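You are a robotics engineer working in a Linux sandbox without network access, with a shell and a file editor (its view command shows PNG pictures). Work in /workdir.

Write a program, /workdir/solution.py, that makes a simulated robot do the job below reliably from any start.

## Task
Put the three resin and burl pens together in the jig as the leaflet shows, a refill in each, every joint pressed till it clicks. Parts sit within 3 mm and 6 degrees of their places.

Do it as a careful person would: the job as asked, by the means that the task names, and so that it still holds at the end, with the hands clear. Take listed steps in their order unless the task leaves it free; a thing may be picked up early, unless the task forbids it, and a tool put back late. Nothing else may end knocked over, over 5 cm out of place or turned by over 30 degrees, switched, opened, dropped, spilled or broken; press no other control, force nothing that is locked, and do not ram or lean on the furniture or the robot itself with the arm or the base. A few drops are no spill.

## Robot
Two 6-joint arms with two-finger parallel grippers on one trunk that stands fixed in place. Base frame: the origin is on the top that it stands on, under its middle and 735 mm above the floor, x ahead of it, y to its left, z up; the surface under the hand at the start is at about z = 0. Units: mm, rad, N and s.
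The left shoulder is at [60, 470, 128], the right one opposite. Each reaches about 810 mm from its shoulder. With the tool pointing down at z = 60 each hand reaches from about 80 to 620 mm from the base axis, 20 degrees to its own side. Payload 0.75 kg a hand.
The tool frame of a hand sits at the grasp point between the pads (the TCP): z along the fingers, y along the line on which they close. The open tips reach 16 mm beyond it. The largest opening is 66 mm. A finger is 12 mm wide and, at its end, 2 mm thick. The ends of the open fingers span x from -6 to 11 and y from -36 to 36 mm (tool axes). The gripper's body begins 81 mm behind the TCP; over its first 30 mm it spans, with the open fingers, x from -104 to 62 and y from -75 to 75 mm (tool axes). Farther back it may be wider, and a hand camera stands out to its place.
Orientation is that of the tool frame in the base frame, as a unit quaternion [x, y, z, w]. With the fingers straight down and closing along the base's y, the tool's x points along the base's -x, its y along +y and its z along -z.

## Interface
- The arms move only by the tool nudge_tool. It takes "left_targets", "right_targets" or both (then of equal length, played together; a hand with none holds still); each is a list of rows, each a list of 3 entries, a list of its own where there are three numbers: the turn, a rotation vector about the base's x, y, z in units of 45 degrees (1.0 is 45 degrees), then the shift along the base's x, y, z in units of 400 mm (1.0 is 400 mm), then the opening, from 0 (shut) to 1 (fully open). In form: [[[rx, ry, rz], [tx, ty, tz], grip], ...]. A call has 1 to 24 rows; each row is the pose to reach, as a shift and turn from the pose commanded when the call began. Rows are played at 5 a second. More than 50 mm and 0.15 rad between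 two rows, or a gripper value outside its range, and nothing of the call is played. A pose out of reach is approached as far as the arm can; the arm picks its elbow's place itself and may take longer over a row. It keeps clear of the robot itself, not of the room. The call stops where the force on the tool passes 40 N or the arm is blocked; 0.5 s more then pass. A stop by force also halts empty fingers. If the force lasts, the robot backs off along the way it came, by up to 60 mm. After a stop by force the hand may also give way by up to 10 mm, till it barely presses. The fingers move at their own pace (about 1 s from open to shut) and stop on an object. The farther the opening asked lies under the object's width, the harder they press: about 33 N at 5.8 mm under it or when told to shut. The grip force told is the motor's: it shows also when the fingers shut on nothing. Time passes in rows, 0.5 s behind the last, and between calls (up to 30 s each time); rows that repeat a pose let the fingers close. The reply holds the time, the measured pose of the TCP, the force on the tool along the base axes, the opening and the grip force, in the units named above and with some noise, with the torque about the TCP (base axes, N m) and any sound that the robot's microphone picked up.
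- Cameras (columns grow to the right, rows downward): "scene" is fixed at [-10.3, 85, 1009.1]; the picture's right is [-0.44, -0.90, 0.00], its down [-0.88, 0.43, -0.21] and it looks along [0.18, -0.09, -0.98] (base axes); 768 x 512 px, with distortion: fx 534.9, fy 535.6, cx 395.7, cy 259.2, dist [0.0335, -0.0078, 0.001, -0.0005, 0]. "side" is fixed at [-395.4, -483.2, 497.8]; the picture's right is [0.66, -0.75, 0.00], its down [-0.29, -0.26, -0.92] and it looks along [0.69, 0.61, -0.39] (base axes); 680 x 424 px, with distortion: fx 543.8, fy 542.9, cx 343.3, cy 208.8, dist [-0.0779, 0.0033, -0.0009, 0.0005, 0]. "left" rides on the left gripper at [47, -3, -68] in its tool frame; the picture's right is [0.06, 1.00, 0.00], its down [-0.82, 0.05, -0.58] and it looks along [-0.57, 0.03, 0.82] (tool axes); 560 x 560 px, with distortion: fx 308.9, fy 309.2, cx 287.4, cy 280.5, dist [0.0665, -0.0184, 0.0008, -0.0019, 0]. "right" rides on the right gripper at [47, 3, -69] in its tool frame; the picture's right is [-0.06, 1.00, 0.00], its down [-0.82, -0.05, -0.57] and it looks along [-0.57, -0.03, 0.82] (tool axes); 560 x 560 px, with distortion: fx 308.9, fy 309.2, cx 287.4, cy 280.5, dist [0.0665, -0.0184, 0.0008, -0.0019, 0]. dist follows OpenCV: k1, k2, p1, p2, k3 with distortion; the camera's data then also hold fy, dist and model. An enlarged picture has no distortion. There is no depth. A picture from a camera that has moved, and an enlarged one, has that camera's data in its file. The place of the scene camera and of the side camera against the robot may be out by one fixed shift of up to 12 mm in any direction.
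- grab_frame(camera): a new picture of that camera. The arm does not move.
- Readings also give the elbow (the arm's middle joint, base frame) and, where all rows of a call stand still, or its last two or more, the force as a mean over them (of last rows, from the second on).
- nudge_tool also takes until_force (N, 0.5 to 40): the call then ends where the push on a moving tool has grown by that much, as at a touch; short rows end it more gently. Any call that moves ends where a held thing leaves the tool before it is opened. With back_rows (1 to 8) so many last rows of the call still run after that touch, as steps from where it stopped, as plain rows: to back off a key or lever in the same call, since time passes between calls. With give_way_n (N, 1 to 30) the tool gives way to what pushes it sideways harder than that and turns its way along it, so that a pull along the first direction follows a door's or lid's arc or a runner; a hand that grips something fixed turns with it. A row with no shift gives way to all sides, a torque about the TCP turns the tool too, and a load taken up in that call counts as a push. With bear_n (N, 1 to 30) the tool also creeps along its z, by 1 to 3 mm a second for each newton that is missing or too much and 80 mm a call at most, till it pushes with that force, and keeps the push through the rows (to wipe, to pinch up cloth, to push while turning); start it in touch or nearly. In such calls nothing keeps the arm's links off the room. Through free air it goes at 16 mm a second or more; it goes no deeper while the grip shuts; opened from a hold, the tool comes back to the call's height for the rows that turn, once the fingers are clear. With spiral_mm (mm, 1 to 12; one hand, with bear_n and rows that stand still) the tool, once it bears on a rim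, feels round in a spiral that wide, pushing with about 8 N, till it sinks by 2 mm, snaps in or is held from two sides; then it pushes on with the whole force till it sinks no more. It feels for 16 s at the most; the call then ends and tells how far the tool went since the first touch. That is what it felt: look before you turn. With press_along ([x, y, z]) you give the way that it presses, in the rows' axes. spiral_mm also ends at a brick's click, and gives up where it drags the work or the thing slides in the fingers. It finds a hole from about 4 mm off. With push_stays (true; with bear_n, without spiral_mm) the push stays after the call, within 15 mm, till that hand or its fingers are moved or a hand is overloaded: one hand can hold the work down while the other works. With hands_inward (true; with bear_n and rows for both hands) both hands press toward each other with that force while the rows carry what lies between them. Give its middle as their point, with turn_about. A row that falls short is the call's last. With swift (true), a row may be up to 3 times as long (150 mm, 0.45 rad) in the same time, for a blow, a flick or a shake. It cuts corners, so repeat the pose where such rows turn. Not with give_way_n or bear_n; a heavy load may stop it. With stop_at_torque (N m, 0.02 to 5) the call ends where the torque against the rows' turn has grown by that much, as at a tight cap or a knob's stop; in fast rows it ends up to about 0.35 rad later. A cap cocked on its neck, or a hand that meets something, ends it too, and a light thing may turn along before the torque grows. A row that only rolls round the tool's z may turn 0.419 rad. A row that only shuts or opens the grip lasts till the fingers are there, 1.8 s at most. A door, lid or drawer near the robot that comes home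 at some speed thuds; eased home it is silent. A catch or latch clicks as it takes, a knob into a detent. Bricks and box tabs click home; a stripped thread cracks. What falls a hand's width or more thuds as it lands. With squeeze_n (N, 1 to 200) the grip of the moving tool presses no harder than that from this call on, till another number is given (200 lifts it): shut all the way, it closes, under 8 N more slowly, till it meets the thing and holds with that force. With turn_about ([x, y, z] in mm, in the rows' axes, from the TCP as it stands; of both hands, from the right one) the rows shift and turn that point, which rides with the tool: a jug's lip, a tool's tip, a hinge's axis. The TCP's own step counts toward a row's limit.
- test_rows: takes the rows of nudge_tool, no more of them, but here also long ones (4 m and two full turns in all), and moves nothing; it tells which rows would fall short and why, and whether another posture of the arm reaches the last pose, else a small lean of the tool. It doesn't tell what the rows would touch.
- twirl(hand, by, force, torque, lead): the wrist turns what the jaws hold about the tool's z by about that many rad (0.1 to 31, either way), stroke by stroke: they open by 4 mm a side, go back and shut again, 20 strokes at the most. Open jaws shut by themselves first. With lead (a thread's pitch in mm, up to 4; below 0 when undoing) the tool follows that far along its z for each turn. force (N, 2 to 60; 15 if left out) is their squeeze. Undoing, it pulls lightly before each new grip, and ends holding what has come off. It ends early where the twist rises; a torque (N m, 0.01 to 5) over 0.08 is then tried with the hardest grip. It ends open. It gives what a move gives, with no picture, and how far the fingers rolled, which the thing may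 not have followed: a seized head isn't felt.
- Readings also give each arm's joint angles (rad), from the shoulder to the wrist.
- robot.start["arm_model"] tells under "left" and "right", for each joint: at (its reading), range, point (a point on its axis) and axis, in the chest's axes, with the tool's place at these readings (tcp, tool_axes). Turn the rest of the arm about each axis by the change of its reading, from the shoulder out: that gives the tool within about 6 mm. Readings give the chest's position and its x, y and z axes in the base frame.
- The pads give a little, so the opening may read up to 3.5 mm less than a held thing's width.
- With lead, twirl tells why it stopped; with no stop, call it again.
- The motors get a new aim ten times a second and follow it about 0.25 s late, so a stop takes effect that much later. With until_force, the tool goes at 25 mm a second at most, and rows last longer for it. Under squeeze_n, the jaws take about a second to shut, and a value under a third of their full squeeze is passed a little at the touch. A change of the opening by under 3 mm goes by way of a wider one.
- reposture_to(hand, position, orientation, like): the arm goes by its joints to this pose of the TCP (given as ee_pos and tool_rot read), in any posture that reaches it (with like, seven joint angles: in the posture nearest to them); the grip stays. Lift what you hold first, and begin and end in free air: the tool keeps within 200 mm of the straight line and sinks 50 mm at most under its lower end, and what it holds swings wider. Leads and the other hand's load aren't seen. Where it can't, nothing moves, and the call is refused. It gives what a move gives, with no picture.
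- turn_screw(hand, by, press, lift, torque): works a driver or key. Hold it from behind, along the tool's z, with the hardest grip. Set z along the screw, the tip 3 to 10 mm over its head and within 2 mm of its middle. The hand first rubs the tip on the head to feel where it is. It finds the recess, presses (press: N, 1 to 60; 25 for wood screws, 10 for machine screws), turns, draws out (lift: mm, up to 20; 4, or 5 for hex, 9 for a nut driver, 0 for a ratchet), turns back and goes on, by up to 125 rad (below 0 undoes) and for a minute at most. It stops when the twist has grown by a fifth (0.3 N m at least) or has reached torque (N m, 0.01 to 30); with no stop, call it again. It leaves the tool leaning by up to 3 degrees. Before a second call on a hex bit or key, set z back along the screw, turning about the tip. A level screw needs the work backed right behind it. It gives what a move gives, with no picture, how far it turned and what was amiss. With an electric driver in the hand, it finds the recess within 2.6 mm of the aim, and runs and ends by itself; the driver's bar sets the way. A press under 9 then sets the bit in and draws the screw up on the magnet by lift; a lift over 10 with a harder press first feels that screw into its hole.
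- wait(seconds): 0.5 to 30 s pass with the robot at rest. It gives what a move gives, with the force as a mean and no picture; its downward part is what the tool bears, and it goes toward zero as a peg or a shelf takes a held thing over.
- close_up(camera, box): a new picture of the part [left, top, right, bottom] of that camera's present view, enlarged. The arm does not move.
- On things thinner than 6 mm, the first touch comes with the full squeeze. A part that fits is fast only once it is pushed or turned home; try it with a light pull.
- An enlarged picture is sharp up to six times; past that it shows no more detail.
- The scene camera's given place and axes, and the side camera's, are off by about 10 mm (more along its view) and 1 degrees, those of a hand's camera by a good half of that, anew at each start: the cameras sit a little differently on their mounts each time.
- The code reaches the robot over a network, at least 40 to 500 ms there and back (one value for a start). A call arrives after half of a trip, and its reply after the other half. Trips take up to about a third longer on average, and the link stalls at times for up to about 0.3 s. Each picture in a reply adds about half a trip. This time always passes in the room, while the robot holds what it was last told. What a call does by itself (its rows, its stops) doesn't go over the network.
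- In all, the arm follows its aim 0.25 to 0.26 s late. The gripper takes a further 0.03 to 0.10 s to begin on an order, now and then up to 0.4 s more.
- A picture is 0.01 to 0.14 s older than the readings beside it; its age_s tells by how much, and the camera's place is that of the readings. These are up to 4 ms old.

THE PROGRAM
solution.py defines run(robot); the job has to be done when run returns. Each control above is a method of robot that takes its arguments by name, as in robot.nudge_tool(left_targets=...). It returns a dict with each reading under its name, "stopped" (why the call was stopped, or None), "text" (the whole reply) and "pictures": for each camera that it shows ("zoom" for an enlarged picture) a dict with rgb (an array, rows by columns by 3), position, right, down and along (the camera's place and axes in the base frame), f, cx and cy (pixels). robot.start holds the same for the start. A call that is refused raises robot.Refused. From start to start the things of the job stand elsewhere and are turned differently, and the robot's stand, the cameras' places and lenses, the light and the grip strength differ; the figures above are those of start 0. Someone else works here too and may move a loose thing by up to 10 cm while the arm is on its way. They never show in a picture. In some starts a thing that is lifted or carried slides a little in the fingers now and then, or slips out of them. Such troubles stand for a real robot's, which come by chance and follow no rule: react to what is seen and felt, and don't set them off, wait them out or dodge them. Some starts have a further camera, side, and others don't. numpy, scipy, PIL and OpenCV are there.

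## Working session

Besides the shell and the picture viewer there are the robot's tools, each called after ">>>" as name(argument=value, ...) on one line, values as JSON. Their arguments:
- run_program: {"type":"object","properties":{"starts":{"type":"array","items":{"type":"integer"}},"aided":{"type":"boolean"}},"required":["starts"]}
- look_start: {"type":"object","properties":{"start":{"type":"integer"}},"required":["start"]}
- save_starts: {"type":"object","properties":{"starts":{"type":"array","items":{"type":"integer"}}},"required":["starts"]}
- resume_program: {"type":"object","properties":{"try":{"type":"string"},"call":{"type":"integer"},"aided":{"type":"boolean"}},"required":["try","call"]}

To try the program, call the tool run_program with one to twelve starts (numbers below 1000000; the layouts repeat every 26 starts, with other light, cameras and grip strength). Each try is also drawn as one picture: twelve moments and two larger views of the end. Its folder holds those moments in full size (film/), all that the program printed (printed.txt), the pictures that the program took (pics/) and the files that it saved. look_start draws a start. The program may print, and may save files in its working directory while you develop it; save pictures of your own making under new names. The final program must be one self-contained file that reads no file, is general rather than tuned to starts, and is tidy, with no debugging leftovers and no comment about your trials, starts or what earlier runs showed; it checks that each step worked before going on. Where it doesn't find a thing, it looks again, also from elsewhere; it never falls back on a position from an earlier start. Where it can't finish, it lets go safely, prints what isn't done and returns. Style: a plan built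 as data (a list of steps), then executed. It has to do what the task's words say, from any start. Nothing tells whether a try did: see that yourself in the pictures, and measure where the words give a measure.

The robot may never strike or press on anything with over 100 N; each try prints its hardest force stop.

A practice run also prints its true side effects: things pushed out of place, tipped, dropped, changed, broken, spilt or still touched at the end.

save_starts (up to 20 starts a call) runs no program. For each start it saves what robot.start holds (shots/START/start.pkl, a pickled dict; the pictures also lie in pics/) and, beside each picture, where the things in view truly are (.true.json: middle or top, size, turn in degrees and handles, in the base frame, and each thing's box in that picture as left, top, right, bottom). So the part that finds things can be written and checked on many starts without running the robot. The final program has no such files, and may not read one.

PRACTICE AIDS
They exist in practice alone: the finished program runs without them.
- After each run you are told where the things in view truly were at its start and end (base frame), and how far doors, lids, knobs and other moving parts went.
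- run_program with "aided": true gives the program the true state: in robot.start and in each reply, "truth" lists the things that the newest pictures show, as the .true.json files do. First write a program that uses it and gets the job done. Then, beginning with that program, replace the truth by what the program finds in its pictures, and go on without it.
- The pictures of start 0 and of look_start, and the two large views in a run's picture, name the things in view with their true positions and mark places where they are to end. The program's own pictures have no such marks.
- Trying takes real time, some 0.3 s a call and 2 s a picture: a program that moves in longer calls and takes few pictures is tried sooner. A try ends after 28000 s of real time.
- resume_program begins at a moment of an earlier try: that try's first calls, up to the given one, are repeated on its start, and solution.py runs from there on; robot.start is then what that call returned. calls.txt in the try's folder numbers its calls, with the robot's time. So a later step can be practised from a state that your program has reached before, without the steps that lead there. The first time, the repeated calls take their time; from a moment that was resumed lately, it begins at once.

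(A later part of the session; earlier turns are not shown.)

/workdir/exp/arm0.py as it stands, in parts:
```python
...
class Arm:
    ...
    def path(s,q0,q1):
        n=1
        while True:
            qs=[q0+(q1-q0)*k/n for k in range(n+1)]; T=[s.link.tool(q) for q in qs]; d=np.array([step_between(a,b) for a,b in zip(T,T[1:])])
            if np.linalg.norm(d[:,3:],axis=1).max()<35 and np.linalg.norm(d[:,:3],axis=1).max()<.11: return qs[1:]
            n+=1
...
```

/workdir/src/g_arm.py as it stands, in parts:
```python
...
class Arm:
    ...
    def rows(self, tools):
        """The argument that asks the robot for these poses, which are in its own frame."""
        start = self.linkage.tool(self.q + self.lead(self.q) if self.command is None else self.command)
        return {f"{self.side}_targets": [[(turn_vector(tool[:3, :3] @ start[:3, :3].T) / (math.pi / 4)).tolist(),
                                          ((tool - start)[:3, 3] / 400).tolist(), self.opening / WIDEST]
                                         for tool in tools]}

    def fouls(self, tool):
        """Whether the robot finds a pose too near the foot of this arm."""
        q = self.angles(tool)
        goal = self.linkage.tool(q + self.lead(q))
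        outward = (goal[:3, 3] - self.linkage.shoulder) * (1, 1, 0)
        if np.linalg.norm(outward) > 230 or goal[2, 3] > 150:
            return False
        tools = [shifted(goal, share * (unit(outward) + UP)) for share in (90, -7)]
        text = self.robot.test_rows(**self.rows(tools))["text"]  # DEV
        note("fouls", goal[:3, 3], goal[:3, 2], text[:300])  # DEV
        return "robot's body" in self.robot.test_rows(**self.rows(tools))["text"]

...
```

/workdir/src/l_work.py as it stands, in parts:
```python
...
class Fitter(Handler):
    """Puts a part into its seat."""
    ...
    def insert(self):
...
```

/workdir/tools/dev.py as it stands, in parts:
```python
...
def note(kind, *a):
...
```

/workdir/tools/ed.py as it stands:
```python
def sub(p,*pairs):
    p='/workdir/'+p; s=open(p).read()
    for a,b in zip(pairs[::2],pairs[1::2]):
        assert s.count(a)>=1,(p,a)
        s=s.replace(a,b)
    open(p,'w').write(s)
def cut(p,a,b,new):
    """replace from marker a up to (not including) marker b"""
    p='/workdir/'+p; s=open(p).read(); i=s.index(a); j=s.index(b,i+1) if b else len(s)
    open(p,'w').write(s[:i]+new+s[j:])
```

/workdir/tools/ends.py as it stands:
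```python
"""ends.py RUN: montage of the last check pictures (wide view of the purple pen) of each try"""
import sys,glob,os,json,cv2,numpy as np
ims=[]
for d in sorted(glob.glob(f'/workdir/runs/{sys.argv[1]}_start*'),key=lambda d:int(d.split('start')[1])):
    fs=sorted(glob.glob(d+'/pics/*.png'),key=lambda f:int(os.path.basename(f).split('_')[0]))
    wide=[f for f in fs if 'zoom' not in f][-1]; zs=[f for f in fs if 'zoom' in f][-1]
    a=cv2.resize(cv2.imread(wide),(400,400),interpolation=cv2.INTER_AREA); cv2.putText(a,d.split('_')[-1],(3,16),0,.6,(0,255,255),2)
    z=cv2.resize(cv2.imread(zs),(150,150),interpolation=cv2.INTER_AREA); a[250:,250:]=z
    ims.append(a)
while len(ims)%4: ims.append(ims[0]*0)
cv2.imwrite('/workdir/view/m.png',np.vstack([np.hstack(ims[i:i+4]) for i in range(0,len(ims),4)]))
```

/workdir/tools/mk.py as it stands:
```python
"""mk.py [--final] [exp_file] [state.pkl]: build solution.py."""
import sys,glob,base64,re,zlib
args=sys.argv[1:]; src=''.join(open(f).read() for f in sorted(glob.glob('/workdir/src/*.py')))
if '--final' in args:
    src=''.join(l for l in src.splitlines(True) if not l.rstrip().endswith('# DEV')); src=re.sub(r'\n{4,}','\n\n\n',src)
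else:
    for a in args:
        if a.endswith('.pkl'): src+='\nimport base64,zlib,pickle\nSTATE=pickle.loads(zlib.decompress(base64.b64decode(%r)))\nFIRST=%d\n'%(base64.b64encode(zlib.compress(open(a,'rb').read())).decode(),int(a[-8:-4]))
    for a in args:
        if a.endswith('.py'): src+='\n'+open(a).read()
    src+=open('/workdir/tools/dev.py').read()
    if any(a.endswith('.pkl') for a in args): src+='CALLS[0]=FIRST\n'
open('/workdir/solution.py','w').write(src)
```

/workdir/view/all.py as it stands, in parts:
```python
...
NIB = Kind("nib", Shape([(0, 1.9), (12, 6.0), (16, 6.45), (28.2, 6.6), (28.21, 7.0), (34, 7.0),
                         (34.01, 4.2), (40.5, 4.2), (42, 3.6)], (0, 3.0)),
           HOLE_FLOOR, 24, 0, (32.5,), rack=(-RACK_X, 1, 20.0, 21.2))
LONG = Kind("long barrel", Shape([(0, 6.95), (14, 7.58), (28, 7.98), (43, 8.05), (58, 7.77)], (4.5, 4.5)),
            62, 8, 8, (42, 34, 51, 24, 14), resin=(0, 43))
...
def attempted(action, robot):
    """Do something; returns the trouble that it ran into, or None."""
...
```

```bash
cd /workdir && grep -v settle runs/055_start76/out.txt | cut -c1-330 | awk '/fouls/{n++; if(n>16) next} {print}' | head -90; grep -c fouls runs/055_start76/out.txt
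```

```text
== checkpoint 116 teal long barrel fit cpu 0
   fouls [ 125.4 -319.3   15.5] [ 0.6 -0.  -0.8] right hand would fall short: row 2 (row 2: the arm would meet the robot's body; short by 45.0 mm and 0.0 rad; no clear posture reaches the last pose from here; it does with the tool turned by [-0.419, 0.0, -0.314] rad about the base axes)
   fouls [ 125.4 -319.3   15.5] [ 0.6 -0.  -0.8] right hand would fall short: row 2 (row 2: the arm would meet the robot's body; short by 45.0 mm and 0.0 rad; no clear posture reaches the last pose from here; it does with the tool turned by [-0.419, 0.0, -0.314] rad about the base axes)
   fouls [ 126.  -317.8   17.2] [ 0.5 -0.  -0.9] right hand would fall short: row 2 (row 2: the arm would meet the robot's body; short by 34.0 mm and 0.0 rad; no clear posture reaches the last pose from here; it does with the tool turned by [-0.454, 0.017, -0.262] rad about the base axes)
   fouls [ 126.  -317.8   17.2] [ 0.5 -0.  -0.9] right hand would fall short: row 2 (row 2: the arm would meet the robot's body; short by 34.0 mm and 0.0 rad; no clear posture reaches the last pose from here; it does with the tool turned by [-0.454, 0.017, -0.262] rad about the base axes)
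   fouls [ 133.6 -319.5   15.6] [ 0.6 -0.  -0.8] right hand would fall short: row 2 (row 2: the arm would meet the robot's body; short by 40.0 mm and 0.0 rad; no clear posture reaches the last pose from here; it does with the tool turned by [-0.419, 0.0, -0.314] rad about the base axes)
   fouls [ 133.6 -319.5   15.6] [ 0.6 -0.  -0.8] right hand would fall short: row 2 (row 2: the arm would meet the robot's body; short by 40.0 mm and 0.0 rad; no clear posture reaches the last pose from here; it does with the tool turned by [-0.419, 0.0, -0.314] rad about the base axes)
   fouls [ 134.2 -317.9   17.3] [ 0.5 -0.  -0.9] right hand would fall short: row 2 (row 2: the arm would meet the robot's body; short by 31.0 mm and 0.0 rad; no clear posture reaches the last pose from here; it does with the tool turned by [-0.454, 0.017, -0.262] rad about the base axes)
   fouls [ 134.2 -317.9   17.3] [ 0.5 -0.  -0.9] right hand would fall short: row 2 (row 2: the arm would meet the robot's body; short by 31.0 mm and 0.0 rad; no clear posture reaches the last pose from here; it does with the tool turned by [-0.454, 0.017, -0.262] rad about the base axes)
   fouls [ 135.3 -316.2   19.1] [ 0.4 -0.  -0.9] right hand would fall short: row 2 (row 2: the arm would meet the robot's body; short by 20.0 mm and 0.0 rad; no clear posture reaches the last pose from here; it does with the tool turned by [-0.175, 0.192, -0.07] rad about the base axes)
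   fouls [ 135.3 -316.2   19.1] [ 0.4 -0.  -0.9] right hand would fall short: row 2 (row 2: the arm would meet the robot's body; short by 20.0 mm and 0.0 rad; no clear posture reaches the last pose from here; it does with the tool turned by [-0.175, 0.192, -0.07] rad about the base axes)
   fouls [ 136.7 -314.6   20.6] [ 0.2 -0.  -1. ] right hand would fall short: row 2 (row 2: the arm would meet the robot's body; short by 10.0 mm and 0.0 rad; no clear posture reaches the last pose from here; it does with the tool turned by [-0.262, 0.0, -0.07] rad about the base axes)
   fouls [ 136.7 -314.6   20.6] [ 0.2 -0.  -1. ] right hand would fall short: row 2 (row 2: the arm would meet the robot's body; short by 10.0 mm and 0.0 rad; no clear posture reaches the last pose from here; it does with the tool turned by [-0.262, 0.0, -0.07] rad about the base axes)
   fouls [ 116.3 -319.1   15.5] [ 0.6 -0.  -0.8] right hand would fall short: row 2 (row 2: the arm would meet the robot's body; short by 46.0 mm and 0.0 rad; no clear posture reaches the last pose from here; it does with the tool turned by [-0.419, 0.0, -0.314] rad about the base axes)
   fouls [ 116.3 -319.1   15.5] [ 0.6 -0.  -0.8] right hand would fall short: row 2 (row 2: the arm would meet the robot's body; short by 46.0 mm and 0.0 rad; no clear posture reaches the last pose from here; it does with the tool turned by [-0.419, 0.0, -0.314] rad about the base axes)
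   fouls [ 143.7 -319.7   15.7] [ 0.6 -0.  -0.8] right hand would fall short: row 2 (row 2: the arm would meet the robot's body; short by 38.0 mm and 0.0 rad; no clear posture reaches the last pose from here; it does with the tool turned by [-0.419, 0.0, -0.314] rad about the base axes)
   fouls [ 143.7 -319.7   15.7] [ 0.6 -0.  -0.8] right hand would fall short: row 2 (row 2: the arm would meet the robot's body; short by 38.0 mm and 0.0 rad; no clear posture reaches the last pose from here; it does with the tool turned by [-0.419, 0.0, -0.314] rad about the base axes)
   take teal long barrel right None roll 0.003800577406878983 cost 0.45
   look 688 right 63/100 [ 0. -0. -0.] [-0.2  0.1 -0.5]
   fit 689 teal long barrel 141/154 [-110.8  -41.4    8.3] axis [-57.3   1.6] moved [0.  0.2 0.5]
   fit 691 teal long barrel 121/129 [-110.8  -41.8    8.2] axis [-57.3   1.6] moved [ 0.1 -0.5 -0.1]
   width 13.9 hold error [-0.2  0.   0.4]
   look 698 right 85/122 [ 0.  0. -0.] [0.  0.1 0.2]
   fit 699 held teal long barrel 118/127 [-68.6  44.3  97.6] axis [-49.7 -28.4] change [-0.1 -0.1 -0. ] [0.3 0.1 0. ]
   take teal long barrel right (42, 52, 0) roll 179.99999999999838 cost 3.24
   look 709 right 15/15 [0. 0. 0.] [0. 0. 0.]
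   fit 710 teal long barrel 134/151 [-134.7   73.1    8.4] axis [-49.7 -28.5] moved [ 0.1 -1.3  0.1]
   fit 712 teal long barrel 138/153 [-134.9   73.     7.8] axis [-49.6 -28.7] moved [-0.1 -0.3 -0.4]
   width 13.9 hold error [ 0.5 -0.1  0.9]
== checkpoint 716 teal long barrel held cpu 21
   put roll 80 cost 0.2
   look 719 right 181/219 [-0.1  0.   0.1] [0.2 0.2 0.1]
   fit 720 held teal long barrel 87/99 [ 33.7  27.4 130.3] axis [ 6.7 36.6] change [ 0.3  0.2 -0. ] [-0.3  0.2 -0.2]
   fit 720 jig 44/58 [-0.3  0.  -0. ] axis [-0.  0.] -0.1
   fit 721 gold nib 109/118 [-19.7  62.5  28.4] axis [ 0.2 -0.4] moved [-0.3  0.2  0.2]
   put roll 80 cost 0.2
   fit 723 held teal long barrel 92/99 [-17.3  61.8  83.9] axis [-0.3 -0.3] change [-0.   0.1 -0. ] [-0.1 -0.  -0.1]
   fit 723 gold nib 96/113 [-20.   62.3  28.2] axis [-0.1 -0.6] moved [-0.5 -0.4 -0.3]
   aim 1.4 13.8 
   fit 729 held teal long barrel 91/99 [-20.   62.4  73.9] axis [ 1.3 -0.2] change [ 0. -0. -0.] [-0.  0.  0.]
   fit 729 gold nib 66/91 [-20.   62.2  28.1] axis [ 0.  -0.5] moved [ 0.1  0.  -0.1]
   aim 0.7 3.9 
   fit 732 held teal long barrel 93/100 [-19.7  62.   74.3] axis [ 1.  -0.2] change [-0. -0.  0.] [0. 0. 0.]
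   fit 732 gold nib 73/93 [-19.6  62.3  28. ] axis [-0.  -0.4] moved [ 0.3  0.1 -0. ]
   aim 0.7 4.3 
   dip [-0.4 -0.3 -2.4]
   bear 3 [0.7 0.1 5.4] [ 1.4 -0.3] [ 0.6 -4.1  3.  -1.2  2.3 -7.8] 13.9
   bear 6 [0.1 0.2 4.5] [ 1.2 -0.4] [ 1.  -4.7 -0.9 -9.   1.   6.4] 13.9
   bear 9 [ 0.8 -0.8  3.6] [ 0.9 -0. ] [  3.4  -3.6   1.    0.3   2.5 -18.8] 13.9
   ! call 737 ['heard: snap'] None
   bear 12 [ 0.4 -1.9  0.6] [0.1 0.5] [ 1.7 -4.3 -3.   2.5  6.1  0.5] 13.9
   bear 14 [ 0.6 -0.4 -0.6] [-0.2 -0. ] [  0.5  -1.7  -4.6 -11.7   5.1  12.8] 13.9
   bear 12 [ 0.6 -0.4 -0.6] [-0.1 -0.1] [ 0.6  1.9 -2.4 -5.1  3.9  2.1] 13.9
   bear 3 [-0.8 -0.5 -0.3] [-0.3  0. ] [ 1.   3.5 -1.8  3.7 -3.   4.2] 13.9
   bear 0 [-0.7 -0.6 -0.2] [-0.1  0.1] [ 1.6  2.6 -1.1  5.3 -3.5  1.2] 13.9
   fit 742 held teal long barrel 96/100 [-20.3  61.7  61.8] axis [-0.2  0.1] change [-0.1 -0.   0. ] [0. 0. 0.]
   straight [0.3 0.1 0.4] [-0.1 -0.2]
   fit 747 teal long barrel 141/153 [-19.6  61.9  62.3] axis [-1.  -1.3] moved [-1.4 -1.5  0.2]
   stands [-1.4 -1.5  0.2] 0.0
All three pens are done.
284
```

```bash
cd /workdir && python3 - <<'E'
import sys; sys.path.insert(0,'tools')
from ed import *
sub('src/g_arm.py','''        text = self.robot.test_rows(**self.rows(tools))["text"]  # DEV
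        note("fouls", goal[:3, 3], goal[:3, 2], text[:300])  # DEV
''','')
E
cat > exp/stuck.py <<'E'
PLAN = [s for s in PLAN if s[1] is NIB or (s[1] is LONG and s[2] == "teal")]
def prepare(bench):
    print("recover:", attempted(Fitter(bench, LONG, "teal").recover, bench.robot))
E
python3 tools/mk.py exp/stuck.py runs/054_start76/state_0148.pkl
```

```text
(no output)
```

>>> resume_program(try="054_start76", call=147)

```text
start 76: the program ran to its end; ended at 552 s after 360 calls; force stops 0; side effects: none; picture: runs/056_start76/film.png
truly, at the start (base frame, mm): gold nib middle [217.0, -115.0, 41.0], turned -90.0 degrees; ink refill middle [363.0, -436.0, 71.0], turned -90.0 degrees; silver nib middle [217.0, -63.0, 41.0], turned -90.0 degrees; ink refill middle [364.0, -488.0, 71.0], turned -90.0 degrees; black nib middle [217.0, -11.0, 41.0], turned -90.0 degrees; ink refill middle [365.0, -539.0, 71.0], turned -90.0 degrees; long teal barrel middle [150.0, -316.0, 7.0], turned -92.0 degrees; gold band middle [363.0, -11.0, 38.0], turned -90.0 degrees; short teal barrel middle [280.0, -407.0, 39.0], turned 109.0 degrees; gold clip cap middle [215.0, -487.0, 46.0], turned -90.0 degrees; long red barrel middle [140.0, -66.0, 29.0], turned -10.0 degrees; silver band middle [363.0, -115.0, 38.0], turned -90.0 degrees; short red barrel middle [418.0, -314.0, 39.0], turned -64.0 degrees; silver clip cap middle [215.0, -539.0, 46.0], turned -90.0 degrees; long purple barrel middle [142.0, 10.0, 29.0], turned 85.0 degrees; black band middle [363.0, -63.0, 38.0], turned -90.0 degrees
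truly, at the end (base frame, mm): gold nib middle [271.0, -213.0, 49.0], turned -101.0 degrees; ink refill middle [363.0, -436.0, 71.0], turned -90.0 degrees; silver nib middle [271.0, -274.0, 49.0], turned -110.0 degrees; ink refill middle [365.0, -488.0, 71.0], turned -90.0 degrees; black nib middle [272.0, -337.0, 49.0], turned -135.0 degrees; ink refill middle [365.0, -539.0, 71.0], turned -90.0 degrees; long teal barrel middle [270.0, -213.0, 91.0], turned 102.0 degrees; gold band middle [363.0, -11.0, 38.0], turned -90.0 degrees; short teal barrel middle [280.0, -407.0, 39.0], turned 109.0 degrees; gold clip cap middle [215.0, -487.0, 46.0], turned -90.0 degrees; long red barrel middle [140.0, -66.0, 29.0], turned -10.0 degrees; silver band middle [363.0, -115.0, 38.0], turned -90.0 degrees; short red barrel middle [418.0, -314.0, 39.0], turned -64.0 degrees; silver clip cap middle [215.0, -539.0, 46.0], turned -90.0 degrees; long purple barrel middle [142.0, 10.0, 29.0], turned 85.0 degrees; black band middle [363.0, -63.0, 38.0], turned -90.0 degrees
recover: None
All three pens are done.
```

```bash
cd /workdir && python3 tools/mk.py --final && python3 -c "import solution; print('ok')" && grep -n "note(\|DEV" solution.py | head; wc -l solution.py; python3 tools/ends.py 054
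```

```text
ok
2458 solution.py
```

```bash
cd /workdir && grep -n "def recognise" -A60 src/*.py | head -120
```

```text
src/h_sight.py:155:def recognise(picture, pixel, kind, colour):
src/h_sight.py-156-    """How well (0 to 1) a part of this kind explains what shows round a pixel, and its pose."""
src/h_sight.py-157-    shape, guesses = Shape(kind.shape.profile, kind.shape.bores, kind.shape.lines, kind.shape.clip), []
src/h_sight.py-158-    marked = np.mean(kind.resin or (BLUE_END if kind is REFILL else (0, shape.length)))
src/h_sight.py-159-    for ground in [0.0] + [high[2] for _, high, _ in (BOARD, *RACKS, *JIG)]:
src/h_sight.py-160-        upright, flat = (picture.on_level(pixel, ground + height)[0] for height in (marked, shape.radius))
src/h_sight.py-161-        if kind not in (CAP, REFILL) and ground in grounds(upright, 12):
src/h_sight.py-162-            guesses.append(pose((*upright[:2], ground)))
src/h_sight.py-163-        if ground in grounds(flat, 12):
src/h_sight.py-164-            guesses += [rolled(advanced(lying_pose(shape, flat, heading), shape.length / 2 - marked), roll)
src/h_sight.py-165-                        for heading in range(0, 360, 5 if kind is REFILL else 10)
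src/h_sight.py-166-                        for roll in ((-60, 60, 180) if kind is CAP else (0,))]
src/h_sight.py-167-    mask = resin_mask(picture, colour) if kind.resin else None
src/h_sight.py-168-
src/h_sight.py-169-    def overlap(frame):
src/h_sight.py-170-        if kind is REFILL:
src/h_sight.py-171-            return float(is_blue(picture, frame))
src/h_sight.py-172-        return resin_overlap(picture, mask, kind, frame) if kind.resin else 1.0
src/h_sight.py-173-
src/h_sight.py-174-    slid = []
src/h_sight.py-175-    for guess in guesses:
src/h_sight.py-176-        trust = rest_trust(kind, guess, 4) + spread(0.1, 1e3)
src/h_sight.py-177-        score, start = slide(picture, shape.outline, inverse(picture.pose) @ guess, trust)[0]
src/h_sight.py-178-        slid.append((score + 0.2 * (lean(guess) < 45), picture.pose @ start))
src/h_sight.py-179-    slid.sort(key=lambda scored: -scored[0])
src/h_sight.py-180-    best = (0.0, None)
src/h_sight.py-181-    for _, start in sorted(slid[:8], key=lambda scored: -scored[0] * overlap(scored[1]))[:3]:
src/h_sight.py-182-        match = locate(picture, shape.outline, start, rest_trust(kind, start, 1.5), tries=1)
src/h_sight.py-183-        if match.expected > 30 and min(abs(match.pose[2, 3] - ground - shape.radius * (lean(start) > 45))
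src/h_sight.py-184-                                       for ground in grounds(Part(kind, colour, match.pose).middle)) < 5:
src/h_sight.py-185-            best = max(best, (match.share * min(1, overlap(match.pose) / 0.8), match.pose),
src/h_sight.py-186-                       key=lambda scored: scored[0])
src/h_sight.py-187-    return best
src/h_sight.py-188-
src/h_sight.py-189-
src/h_sight.py-190-def leaflet_pose(x, y, yaw):
src/h_sight.py-191-    return pose((x, y, 0), turn(UP * math.radians(yaw)) @ turn([0, -math.radians(LEAFLET_SLOPE), 0]))
src/h_sight.py-192-
src/h_sight.py-193-
src/h_sight.py-194-def find_leaflet(picture):
src/h_sight.py-195-    """The best match of the leaflet, found by the wooden patch in its plan of the jig."""
src/h_sight.py-196-    usual, patch = leaflet_pose(190, 0, 0), np.mean(LEAFLET_PLAN[:2], axis=0)
src/h_sight.py-197-    up, across = np.meshgrid(np.arange(-60.0, 180, 3), np.arange(-480.0, 480, 3), indexing="ij")
src/h_sight.py-198-    pixels = picture.project(carry(usual, np.stack([up, across, 0 * up], -1)))
src/h_sight.py-199-    warmth = np.clip(chroma(picture.sample(pixels)) @ (1, -1), 0, 0.6) * picture.shows(pixels)
src/h_sight.py-200-    score = 1.8 * cv2.blur(warmth, (46, 14)) - 1.8 * cv2.blur(warmth, (58, 26))
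src/h_sight.py-201-    trust = spread((0.2, 0.2, 3), (10, 10, 0.7), patch, usual[:3, :3].T)
src/h_sight.py-202-    guesses = []
src/h_sight.py-203-    for _, i, j in peaks(score, 3, 12):
src/h_sight.py-204-        for frame in (leaflet_pose(0, 0, yaw) for yaw in range(-20, 21, 5)):
src/h_sight.py-205-            middle = carry(frame, patch)
src/h_sight.py-206-            guesses.append(shifted(frame, picture.on_level(pixels[i, j], middle[2])[0] - middle))
src/h_sight.py-207-    return max((locate(picture, leaflet_outline, guess, trust, worth=50, tries=1) for guess in guesses),
src/h_sight.py-208-               key=lambda match: match.found)
src/h_sight.py-209-
src/h_sight.py-210-
```

View /workdir/view/m.png

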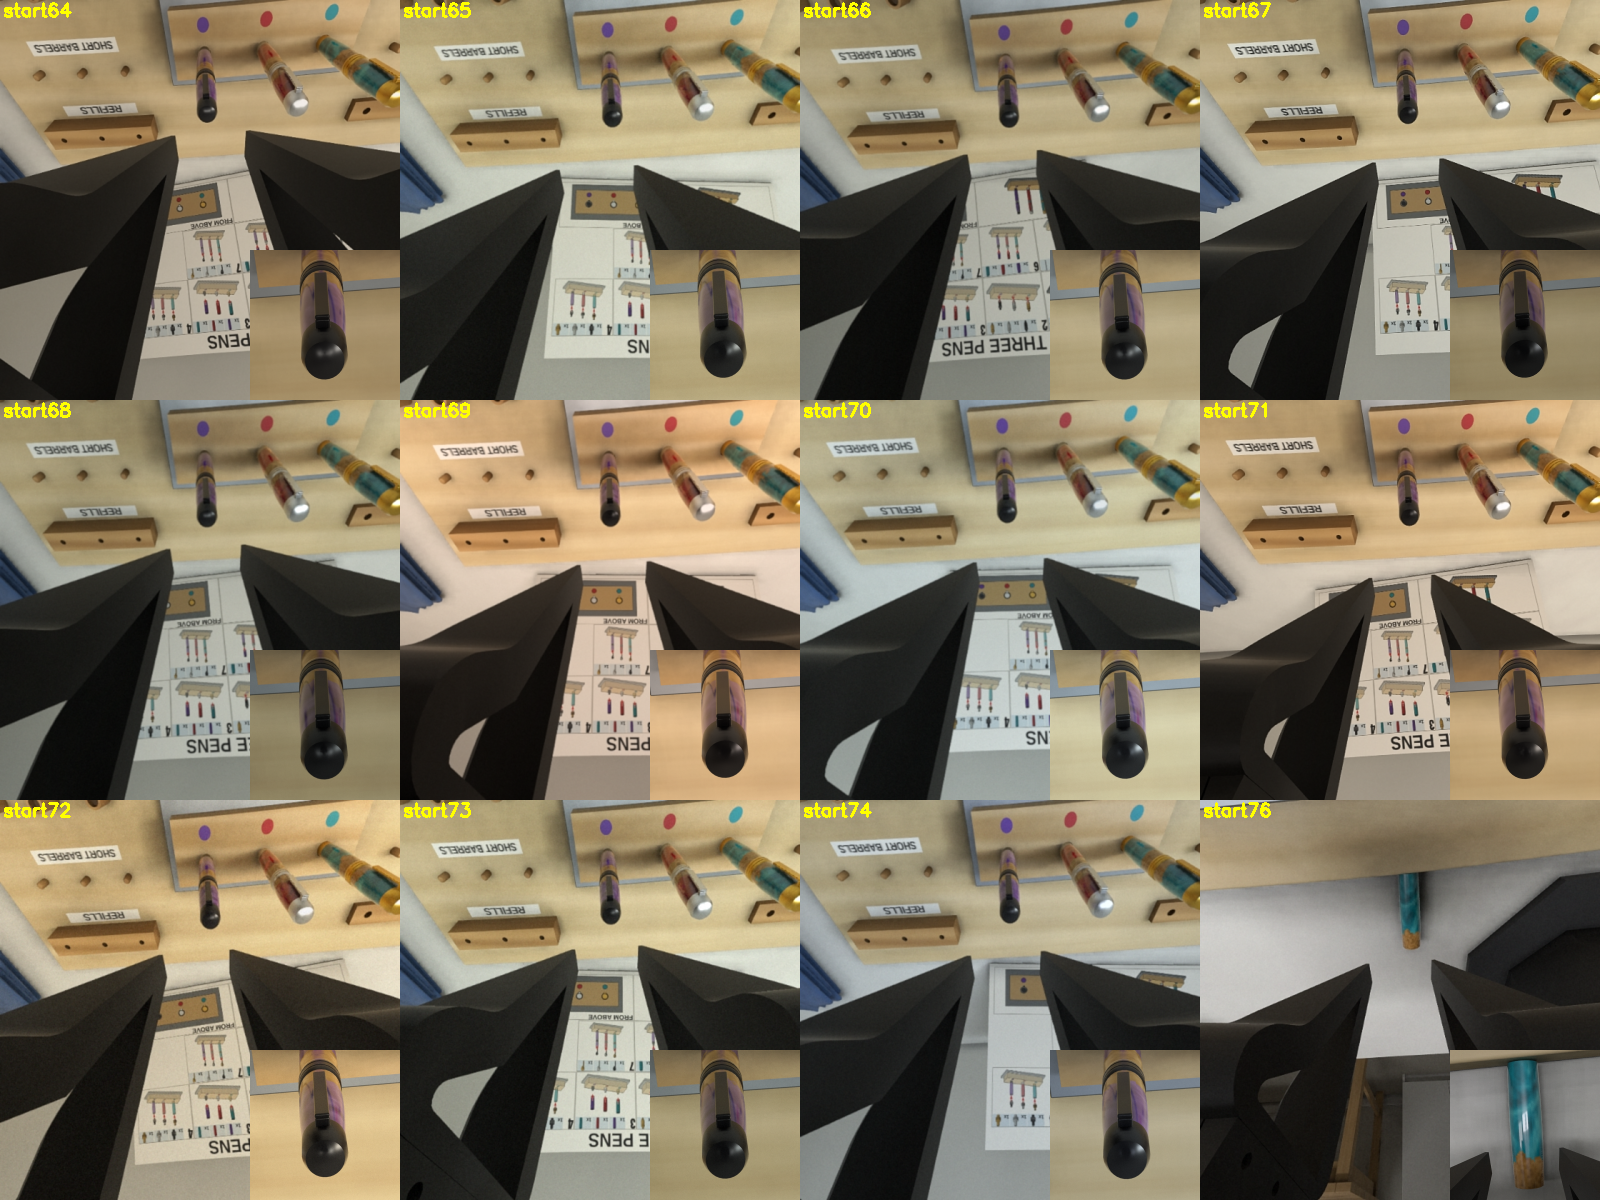

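```bash
cd /workdir && cp solution.py solution_final_a.py && sed -n 1,420p solution.py
```

```text
"""Assemble the three pens in the jig, as the leaflet shows.

All places are in the board's frame (mm): x away from the robot, y to its left, z up from the
table.  Every picture is matched against a model of the board, which tells where its camera truly
is and keeps each arm calibrated.  Parts are measured in the same way, as turned shapes.
"""
import math
import re
from dataclasses import dataclass
from itertools import permutations, product

import cv2
import numpy as np
from scipy.spatial.transform import Rotation

# ------------------------------------------------------------------------------------ geometry

UP = np.array([0.0, 0.0, 1.0])


def turn(vector):
    return cv2.Rodrigues(np.asarray(vector, float))[0]


def turn_vector(matrix):
    return Rotation.from_matrix(matrix).as_rotvec()


def unit(vectors):
    return vectors / (np.linalg.norm(vectors, axis=-1, keepdims=True) + 1e-12)


def pose(position=(0.0, 0.0, 0.0), rotation=None):
    matrix = np.eye(4)
    matrix[:3, 3] = position
    if rotation is not None:
        matrix[:3, :3] = rotation
    return matrix


def inverse(frame):
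    return pose(-frame[:3, :3].T @ frame[:3, 3], frame[:3, :3].T)


def carry(frame, points):
    return np.asarray(points, float) @ frame[:3, :3].T + frame[:3, 3]


def stepped(frame, step):
    """The frame after a step (turn, shift) given in its own axes."""
    return frame @ pose(step[3:], turn(step[:3]))


def step_between(start, end):
    relative = inverse(start) @ end
    return np.r_[turn_vector(relative[:3, :3]), relative[:3, 3]]


def shifted(frame, shift):
    return pose(shift) @ frame


def blend(start, end, share):
    return stepped(start, step_between(start, end) * share)


def lean(frame):
    """Angle of the frame's z against the vertical, in degrees."""
    return math.degrees(math.acos(np.clip(frame[2, 2], -1, 1)))


def level(frame):
    """The frame put flat on the table."""
    return pose((*frame[:2, 3], 0), turn([0, 0, math.atan2(frame[1, 0], frame[0, 0])]))


def frame_along(position, axis, heading=(1.0, 0.0, 0.0)):
    """A frame with z along the axis and x as near to the heading as it can be."""
    z = unit(np.asarray(axis, float))
    y = np.cross(z, heading)
    y = unit(y if np.linalg.norm(y) > 1e-3 else np.cross(z, [0.3, 0.5, 0.8]))
    return pose(position, np.column_stack([np.cross(y, z), y, z]))


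def hand_pose(position, heading, tilt=0.0):
    """The tool pointing down, its camera behind it as seen along the heading (degrees).

    A tilt swings the fingers forward along the heading, so that the camera comes down.
    """
    rotation = turn([0, 0, math.radians(heading)]) @ turn([0, -math.radians(tilt), 0])
    return pose(position, rotation @ np.diag([-1.0, 1.0, -1.0]))


def rolled(frame, degrees):
    """The frame turned about its own z."""
    return frame @ pose(rotation=turn(UP * math.radians(degrees)))


def advanced(frame, distance):
    """The frame moved along its own z."""
    return frame @ pose(UP * distance)


def heading_of(tool):
    """The way (degrees) that the hand's camera looks, as seen from above."""
    ahead = tool[:3, :3] @ (-1, 0, 0.6)
    return math.degrees(math.atan2(ahead[1], ahead[0]))


def spread(turn_deg, shift_mm, pivot=(0.0, 0.0, 0.0), axes=np.eye(3)):
    """Information matrix of a pose known to these standard deviations.

    They hold for turns about the pivot, and along the axes; both are given in the pose's own frame.
    """
    sigma = np.r_[np.radians(np.broadcast_to(turn_deg, 3)), np.broadcast_to(shift_mm, 3)]
    at_pivot = np.eye(6)
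    at_pivot[3:, :3] = np.cross(np.eye(3), pivot).T
    scaled = np.kron(np.eye(2), axes.T) @ at_pivot / sigma[:, None]
    return scaled.T @ scaled


# ------------------------------------------------------------------------------------ pictures

def chroma(rgb):
    """Red against green and blue against green."""
    levels = np.log(np.asarray(rgb, np.float32) + 6)
    return levels[..., ::2] - levels[..., 1:2]


class Picture:
    """A camera picture with its lens.  `told` is the reported camera pose, `pose` the true one."""

    def __init__(self, data, balance=1.0):
        self.rgb = np.asarray(data["rgb"])
        self.smooth = cv2.GaussianBlur((self.rgb * balance).astype(np.float32), (0, 0), 0.7)
        self.size = np.array(self.rgb.shape[1::-1])
        self.focal = np.array([data["f"], data.get("fy", data["f"])], float)
        self.centre = np.array([data["cx"], data["cy"]], float)
        self.distortion = np.array(data.get("dist", np.zeros(5)), float)
        axes = np.column_stack([data["right"], data["down"], data["along"]])
        self.told = pose(data["position"], Rotation.from_matrix(axes).as_matrix())
        self.pose = self.told.copy()
        self.hidden = np.zeros(self.rgb.shape[:2], np.uint8)
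        self.edge_maps = {}

    def pixels(self, points):
        """Pixels of points given in the camera's own frame."""
        depth = np.maximum(points[..., 2], 1.0)
        x, y = points[..., 0] / depth, points[..., 1] / depth
        k1, k2, p1, p2, _ = self.distortion
        r2 = np.minimum(x * x + y * y, 2.2)
        gain = 1 + k1 * r2 + k2 * r2 * r2
        bent = np.stack([x * gain + 2 * p1 * x * y + p2 * (r2 + 2 * x * x),
                         y * gain + 2 * p2 * x * y + p1 * (r2 + 2 * y * y)], -1)
        return bent * self.focal + self.centre

    def project(self, points):
        return self.pixels(carry(inverse(self.pose), points))

    def rays(self, pixels):
        lens = np.array([[self.focal[0], 0, self.centre[0]], [0, self.focal[1], self.centre[1]],
                         [0, 0, 1]])
        flat = cv2.undistortPoints(np.asarray(pixels, float).reshape(-1, 1, 2), lens,
                                   self.distortion).reshape(-1, 2)
        return unit(np.column_stack([flat, np.ones(len(flat))])) @ self.pose[:3, :3].T

    def on_level(self, pixels, height):
        rays, eye = self.rays(pixels), self.pose[:3, 3]
        return eye + rays * ((height - eye[2]) / np.minimum(rays[:, 2:], -1e-3))

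    def shows(self, pixels, border=3):
        inside = np.all((pixels > border) & (pixels < self.size - 1 - border), axis=-1)
        column, row = np.moveaxis(np.where(inside[..., None], pixels, 0).astype(int), -1, 0)
        return inside & (self.hidden[row, column] == 0)

    def sample(self, pixels, image=None):
        grid = np.asarray(pixels, np.float32)
        rows = grid.reshape(-1, grid.shape[-2], 2)
        values = cv2.remap(self.smooth if image is None else image, rows, None, cv2.INTER_LINEAR,
                           borderMode=cv2.BORDER_REPLICATE)
        return values.reshape(*grid.shape[:-1], -1)

    def patch(self, pixels, margin=0):
        """A mask of the convex hull of these pixels."""
        hull = cv2.convexHull(np.clip(pixels, -1e4, 1e4).astype(np.int32))
        mask = cv2.fillConvexPoly(np.zeros_like(self.hidden), hull, 1)
        return cv2.polylines(mask, [hull], True, 1, max(1, int(2 * margin)))

    def hide(self, pixels, margin=3):
        self.hidden |= self.patch(pixels, margin)

    def edges(self, shrink):
        """How much of an edge there is, from 0 to 1, across each of eight directions."""
        if shrink not in self.edge_maps:
            rows, columns = self.size[::-1] // shrink
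            small = cv2.resize(self.smooth[:rows * shrink, :columns * shrink], (columns, rows),
                               interpolation=cv2.INTER_AREA)
            dx, dy = (cv2.Sobel(np.log(small + 10), -1, *order) for order in ((1, 0), (0, 1)))
            change = [np.linalg.norm(dx * math.cos(angle) + dy * math.sin(angle), axis=-1)
                      for angle in np.arange(8) * math.pi / 8]
            self.edge_maps[shrink] = [
                cv2.GaussianBlur(np.clip((change[i] - 0.8 * change[i - 4]) / 0.6, 0, 1), (0, 0), 0.8)
                for i in range(8)]
        return self.edge_maps[shrink]


@dataclass
class Outline:
    """Points on a model's visible edges, in the model's frame.

    Seen from the camera, the body lies to the left of the tangent.  `contrast` weighs the colour
    channels so that the sum rises into the body; all zeros stand for any change of colour.
    """
    points: np.ndarray
    tangents: np.ndarray
    contrast: np.ndarray


@dataclass
class Match:
    pose: np.ndarray          # of the model, in the camera's frame
    information: np.ndarray   # what the picture alone tells about a step of that pose
    found: int                # edge points that fit
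    expected: int             # edge points that should show

    @property
    def share(self):
        return self.found / max(self.expected, 1)


def edge_profiles(picture, model_pose, outline, reach):
    """Edge strength across each shown outline point: points, pixels, normals, offsets, strength."""
    seen = carry(model_pose, outline.points)
    pixels = picture.pixels(seen)
    keep = picture.shows(pixels) & (seen[:, 2] > 15)
    points, pixels, contrast = outline.points[keep], pixels[keep], outline.contrast[keep]
    along = unit(picture.pixels(carry(model_pose, points + 0.05 * outline.tangents[keep])) - pixels)
    across = np.column_stack([along[:, 1], -along[:, 0]])
    offsets = np.arange(-reach - 1.0, reach + 1.01, 0.5)
    if not len(points):
        return points, pixels, across, offsets[1:-1], np.zeros((0, len(offsets) - 2))
    line = pixels[:, None] + across[:, None] * offsets[:, None]
    colour = sum(picture.sample(line + side * along[:, None]) for side in (-1.5, 0, 1.5)) / 3
    change = (colour[:, 2:] - colour[:, :-2]) / (colour.mean(1, keepdims=True) + 8)
    strength = np.where(contrast.any(1)[:, None], np.einsum("nsc,nc->ns", change, contrast),
                        np.sqrt((change ** 2).mean(2)))
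    return points, pixels, across, offsets[1:-1], strength


def pose_slopes(picture, model_pose, points, across):
    """How far each point moves across its edge, in pixels, for a step of the model's pose."""
    here = picture.pixels(carry(model_pose, points))
    sizes = np.array([1e-4] * 3 + [1e-2] * 3)
    moved = [picture.pixels(carry(stepped(model_pose, step), points)) for step in np.diag(sizes)]
    return np.column_stack([((there - here) * across).sum(1) for there in moved]) / sizes


def match_edges(picture, outline_for, guess, trust, reaches, start=None, noise=0.5, worth=200):
    """Fit a model's pose in the camera's frame to the picture's edges.

    `trust` is the information matrix of the guess, `reaches` the search widths (pixels) from
    coarse to fine, and `outline_for(eye)` gives the edges visible from a point of the model's frame.
    All edge points together count as `worth` independent ones at the most.
    """
    current = guess if start is None else start
    result = Match(current, np.zeros((6, 6)), 0, 0)
    for reach in reaches:
        outline = outline_for(inverse(current)[:3, 3])
        points, pixels, across, offsets, strength = edge_profiles(picture, current, outline, reach)
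        rows = np.arange(len(points))
        favoured = np.minimum(strength, 0.12 + 0.25 * strength) * np.exp(-0.7 * (offsets / reach) ** 2)
        peaks = (strength[:, 1:-1] >= strength[:, :-2]) & (strength[:, 1:-1] >= strength[:, 2:])
        best = (favoured[:, 1:-1] * peaks).argmax(1) + 1
        before, peak, after = (strength[rows, best + side] for side in (-1, 0, 1))
        sharp = (peak > 0.025) & (peak >= before) & (peak >= after)
        if sharp.sum() < 8:
            return Match(current, np.zeros((6, 6)), 0, len(points))
        offset = offsets[best] + 0.25 * (before - after) / np.minimum(before - 2 * peak + after, -1e-6)
        targets = (pixels + across * offset[:, None])[sharp]
        points, across = points[sharp], across[sharp]
        width = max(noise, reach / 6)
        for _ in range(4):
            misses = ((targets - picture.pixels(carry(current, points))) * across).sum(1)
            slopes = pose_slopes(picture, current, points, across)
            weights = min(0.25, worth / len(points)) / (width ** 2 + misses ** 2)
            information = slopes.T @ (slopes * weights[:, None])
            pull = slopes.T @ (weights * misses) - trust @ step_between(guess, current)
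            current = stepped(current, np.linalg.solve(information + trust, pull))
        result = Match(current, information, int((np.abs(misses) < 1.6 * width).sum()), len(rows))
    return result


def peaks(score, count, apart):
    """(value, row, column) of the highest peaks of a map, at least `apart` cells from each other."""
    score, found = score.astype(np.float32), []
    for _ in range(count):
        _, value, _, (column, row) = cv2.minMaxLoc(score)
        found.append((value, row, column))
        cv2.circle(score, (column, row), apart, -1e9, -1)
    return found


def slide(picture, outline_for, guess, trust, count=1):
    """Slide a model's outline over the picture: the best scores, each with its pose in the camera's frame."""
    outline = outline_for(inverse(guess)[:3, 3])
    pixels = picture.pixels(carry(guess, outline.points))
    shown = picture.shows(pixels)
    if shown.sum() < 12:
        return [(0.0, guess)]
    points, pixels = outline.points[shown], pixels[shown]
    along = picture.pixels(carry(guess, points + 0.05 * outline.tangents[shown])) - pixels
    directions = np.round(np.arctan2(-along[:, 0], along[:, 1]) * 8 / math.pi).astype(int) % 8
    middle = points.mean(0)
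    slopes = pose_slopes(picture, guess, np.array([middle, middle]), np.eye(2))
    gain = np.linalg.solve(trust, slopes.T)
    wander = slopes @ gain
    shrink = max(1, round(0.4 * picture.focal[0] / carry(guess, middle)[2]))
    span = int(np.clip(3 * math.sqrt(wander.diagonal().max()) / shrink, 2, 120))
    maps = [np.pad(edges, span + 1, constant_values=0.15) for edges in picture.edges(shrink)]
    score = sum(maps[direction][row + 1:row + 2 * span + 2, column + 1:column + 2 * span + 2]
                for direction, (column, row) in zip(directions, (pixels // shrink).astype(int)))
    shifts = np.stack(np.meshgrid(*[np.arange(-span, span + 1) * shrink] * 2), -1)
    score = score / len(points) - 0.008 * (shifts @ np.linalg.inv(wander) * shifts).sum(-1)
    return [(value, stepped(guess, gain @ np.linalg.solve(wander, shifts[row, column])))
            for value, row, column in peaks(score, count, 3) if value > -1]


def locate(picture, outline_for, guess, trust, starts=None, worth=15, tries=3, likely=lambda frame: True):
    """Fit a model near a guess.  The poses, also that of the match, are in the board's frame."""
    def seen(frame):
        return inverse(picture.pose) @ frame

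    def merit(match):
        step = step_between(seen(guess), match.pose)
        return match.found / most - 0.006 * step @ trust @ step + 0.3 * likely(picture.pose @ match.pose)

    scale = picture.focal[0] / max(seen(guess)[2, 3], 60)
    noise = max(0.5, 0.08 * scale)
    reaches = [max(noise * 4, scale * reach) for reach in (2.0, 1.2, 0.7, 0.4, 0.3)]
    slid = sorted((scored for start in starts or [guess]
                   for scored in slide(picture, outline_for, seen(start), trust, 1 if starts else tries)),
                  key=lambda scored: -scored[0])
    matches = [match_edges(picture, outline_for, seen(guess), trust, reaches[first:], start, noise, worth)
               for first, start in [(2, None)] + [(0, start) for _, start in slid[:tries]]]
    most = max(1, *(match.expected for match in matches))
    match = max(matches, key=merit)
    match.pose = picture.pose @ match.pose
    return match


# ------------------------------------------------------------------------------------ the board

BOARD_TOP, JIG_TOP, HOLE_FLOOR = 18.0, 52.0, 28.0
HOLE_X, DOT_X, STATION_Y = -19.0, -43.0, (62.0, 0.0, -62.0)
RACK_X, RACK_Y = 73.0, (160.0, 212.0, 264.0)

WOODEN, GREY, DARKER, WHITE, LIGHTER = ((1, 0, -1), (-1, 0, 1), (-0.33, -0.34, -0.33), (0, 0, 1),
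                                        (0.33, 0.34, 0.33))
PAINTED = (0.0, 0.0, 0.0)
WOOD_CHROMA = np.array([0.09, -0.205])

# Lower corner, upper corner, and how the block stands out from what lies round it.
BOARD = ((-109.8, -319.5, 0.0), (138.9, 319.5, BOARD_TOP), WOODEN)
RACKS = (((-87.0, 140.0, BOARD_TOP), (-59.0, 284.0, 41.2), DARKER),
         ((59.0, 140.0, BOARD_TOP), (87.0, 284.0, 29.0), DARKER),
         ((59.0, -284.0, BOARD_TOP), (87.0, -140.0, 51.8), DARKER))
JIG = (((-69.5, -104.6, BOARD_TOP), (19.4, 104.6, 25.9), GREY),
       ((-55.0, -95.0, 26.0), (5.0, 95.0, JIG_TOP), WOODEN))
LABELS = [((x - 7.05, y - 50.05, BOARD_TOP), (x + 7.05, y + 50.05, BOARD_TOP + 0.4), WHITE)
          for x in (-98.0, -25.0, 48.0) for y in (-212.0, 212.0)]
MARKS = [((x, y, z), radius, contrast) for y in STATION_Y
         for x, z, radius, contrast in ((HOLE_X, JIG_TOP, 6.75, DARKER),
                                        (DOT_X, JIG_TOP + 0.3, 5.85, PAINTED))]


class Blocks:
    """The edges of blocks and of round marks on them.  Called with an eye, it gives their outline."""

    def __init__(self, blocks, marks=(), screens=(), gap=3.0):
        self.screens, self.rows = [*blocks, *screens], []
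        sides = [(0, -1, 0), (1, 0, 0), (0, 1, 0), (-1, 0, 0)]
        for low, high, contrast in blocks:
            height = high[2] - low[2]
            ring = [(low[0], low[1]), (high[0], low[1]), (high[0], high[1]), (low[0], high[1])]
            for i, (a, b) in enumerate(zip(ring, ring[1:] + ring[:1])):
                self.line((*a, high[2]), (*b, high[2]), UP, sides[i] if height > 1 else -UP, contrast, gap)
                if height > 1:
                    self.line((*b, low[2]), (*a, low[2]), -UP, sides[i], contrast, gap)
                if height > 10:
                    self.line((*a, high[2]), (*a, low[2]), sides[i], sides[i - 1], contrast, gap)
        for middle, radius, contrast in marks:
            for angle in np.arange(16) * math.pi / 8:
                out = np.array([math.cos(angle), math.sin(angle), 0])
                self.rows.append((middle + radius * out, np.cross(UP, out), UP, -UP, contrast))
        self.columns = [np.array(column, float) for column in zip(*self.rows)]

    def line(self, a, b, left, right, contrast, gap):
        """Add an edge with the normals of the faces to its left and to its right."""
        a, b = np.array(a, float), np.array(b, float)
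        count = int(np.clip(np.linalg.norm(b - a) / gap, 3, 16 + np.linalg.norm(b - a) / gap / 6))
        self.rows.extend((a + (b - a) * (i + 0.5) / count, unit(b - a), left, right, contrast)
                         for i in range(count))

    def __call__(self, eye):
        points, tangents, left, right, contrast = self.columns
        toward = unit(eye - points)
        facing_left, facing_right = (left * toward).sum(1), (right * toward).sum(1)
        rim = ((facing_left > 0) != (facing_right > 0)) & (np.maximum(facing_left, facing_right) > 0.15)
        crease = (facing_left > 0.15) & (facing_right > 0.15) & (left[:, 2] > 0.5)
        keep = (rim | crease) & ~behind(self.screens, points, eye)
        tangents = tangents * np.where(facing_left > 0, 1, -1)[:, None]
        contrast = np.where(crease[:, None], LIGHTER, contrast)
        return Outline(points[keep], tangents[keep], contrast[keep])


def behind(blocks, points, eye):
    """Which points the blocks hide from the eye."""
    toward = unit(eye - points) + 1e-9
    hidden = np.zeros(len(points), bool)
    for low, high, _ in blocks:
```

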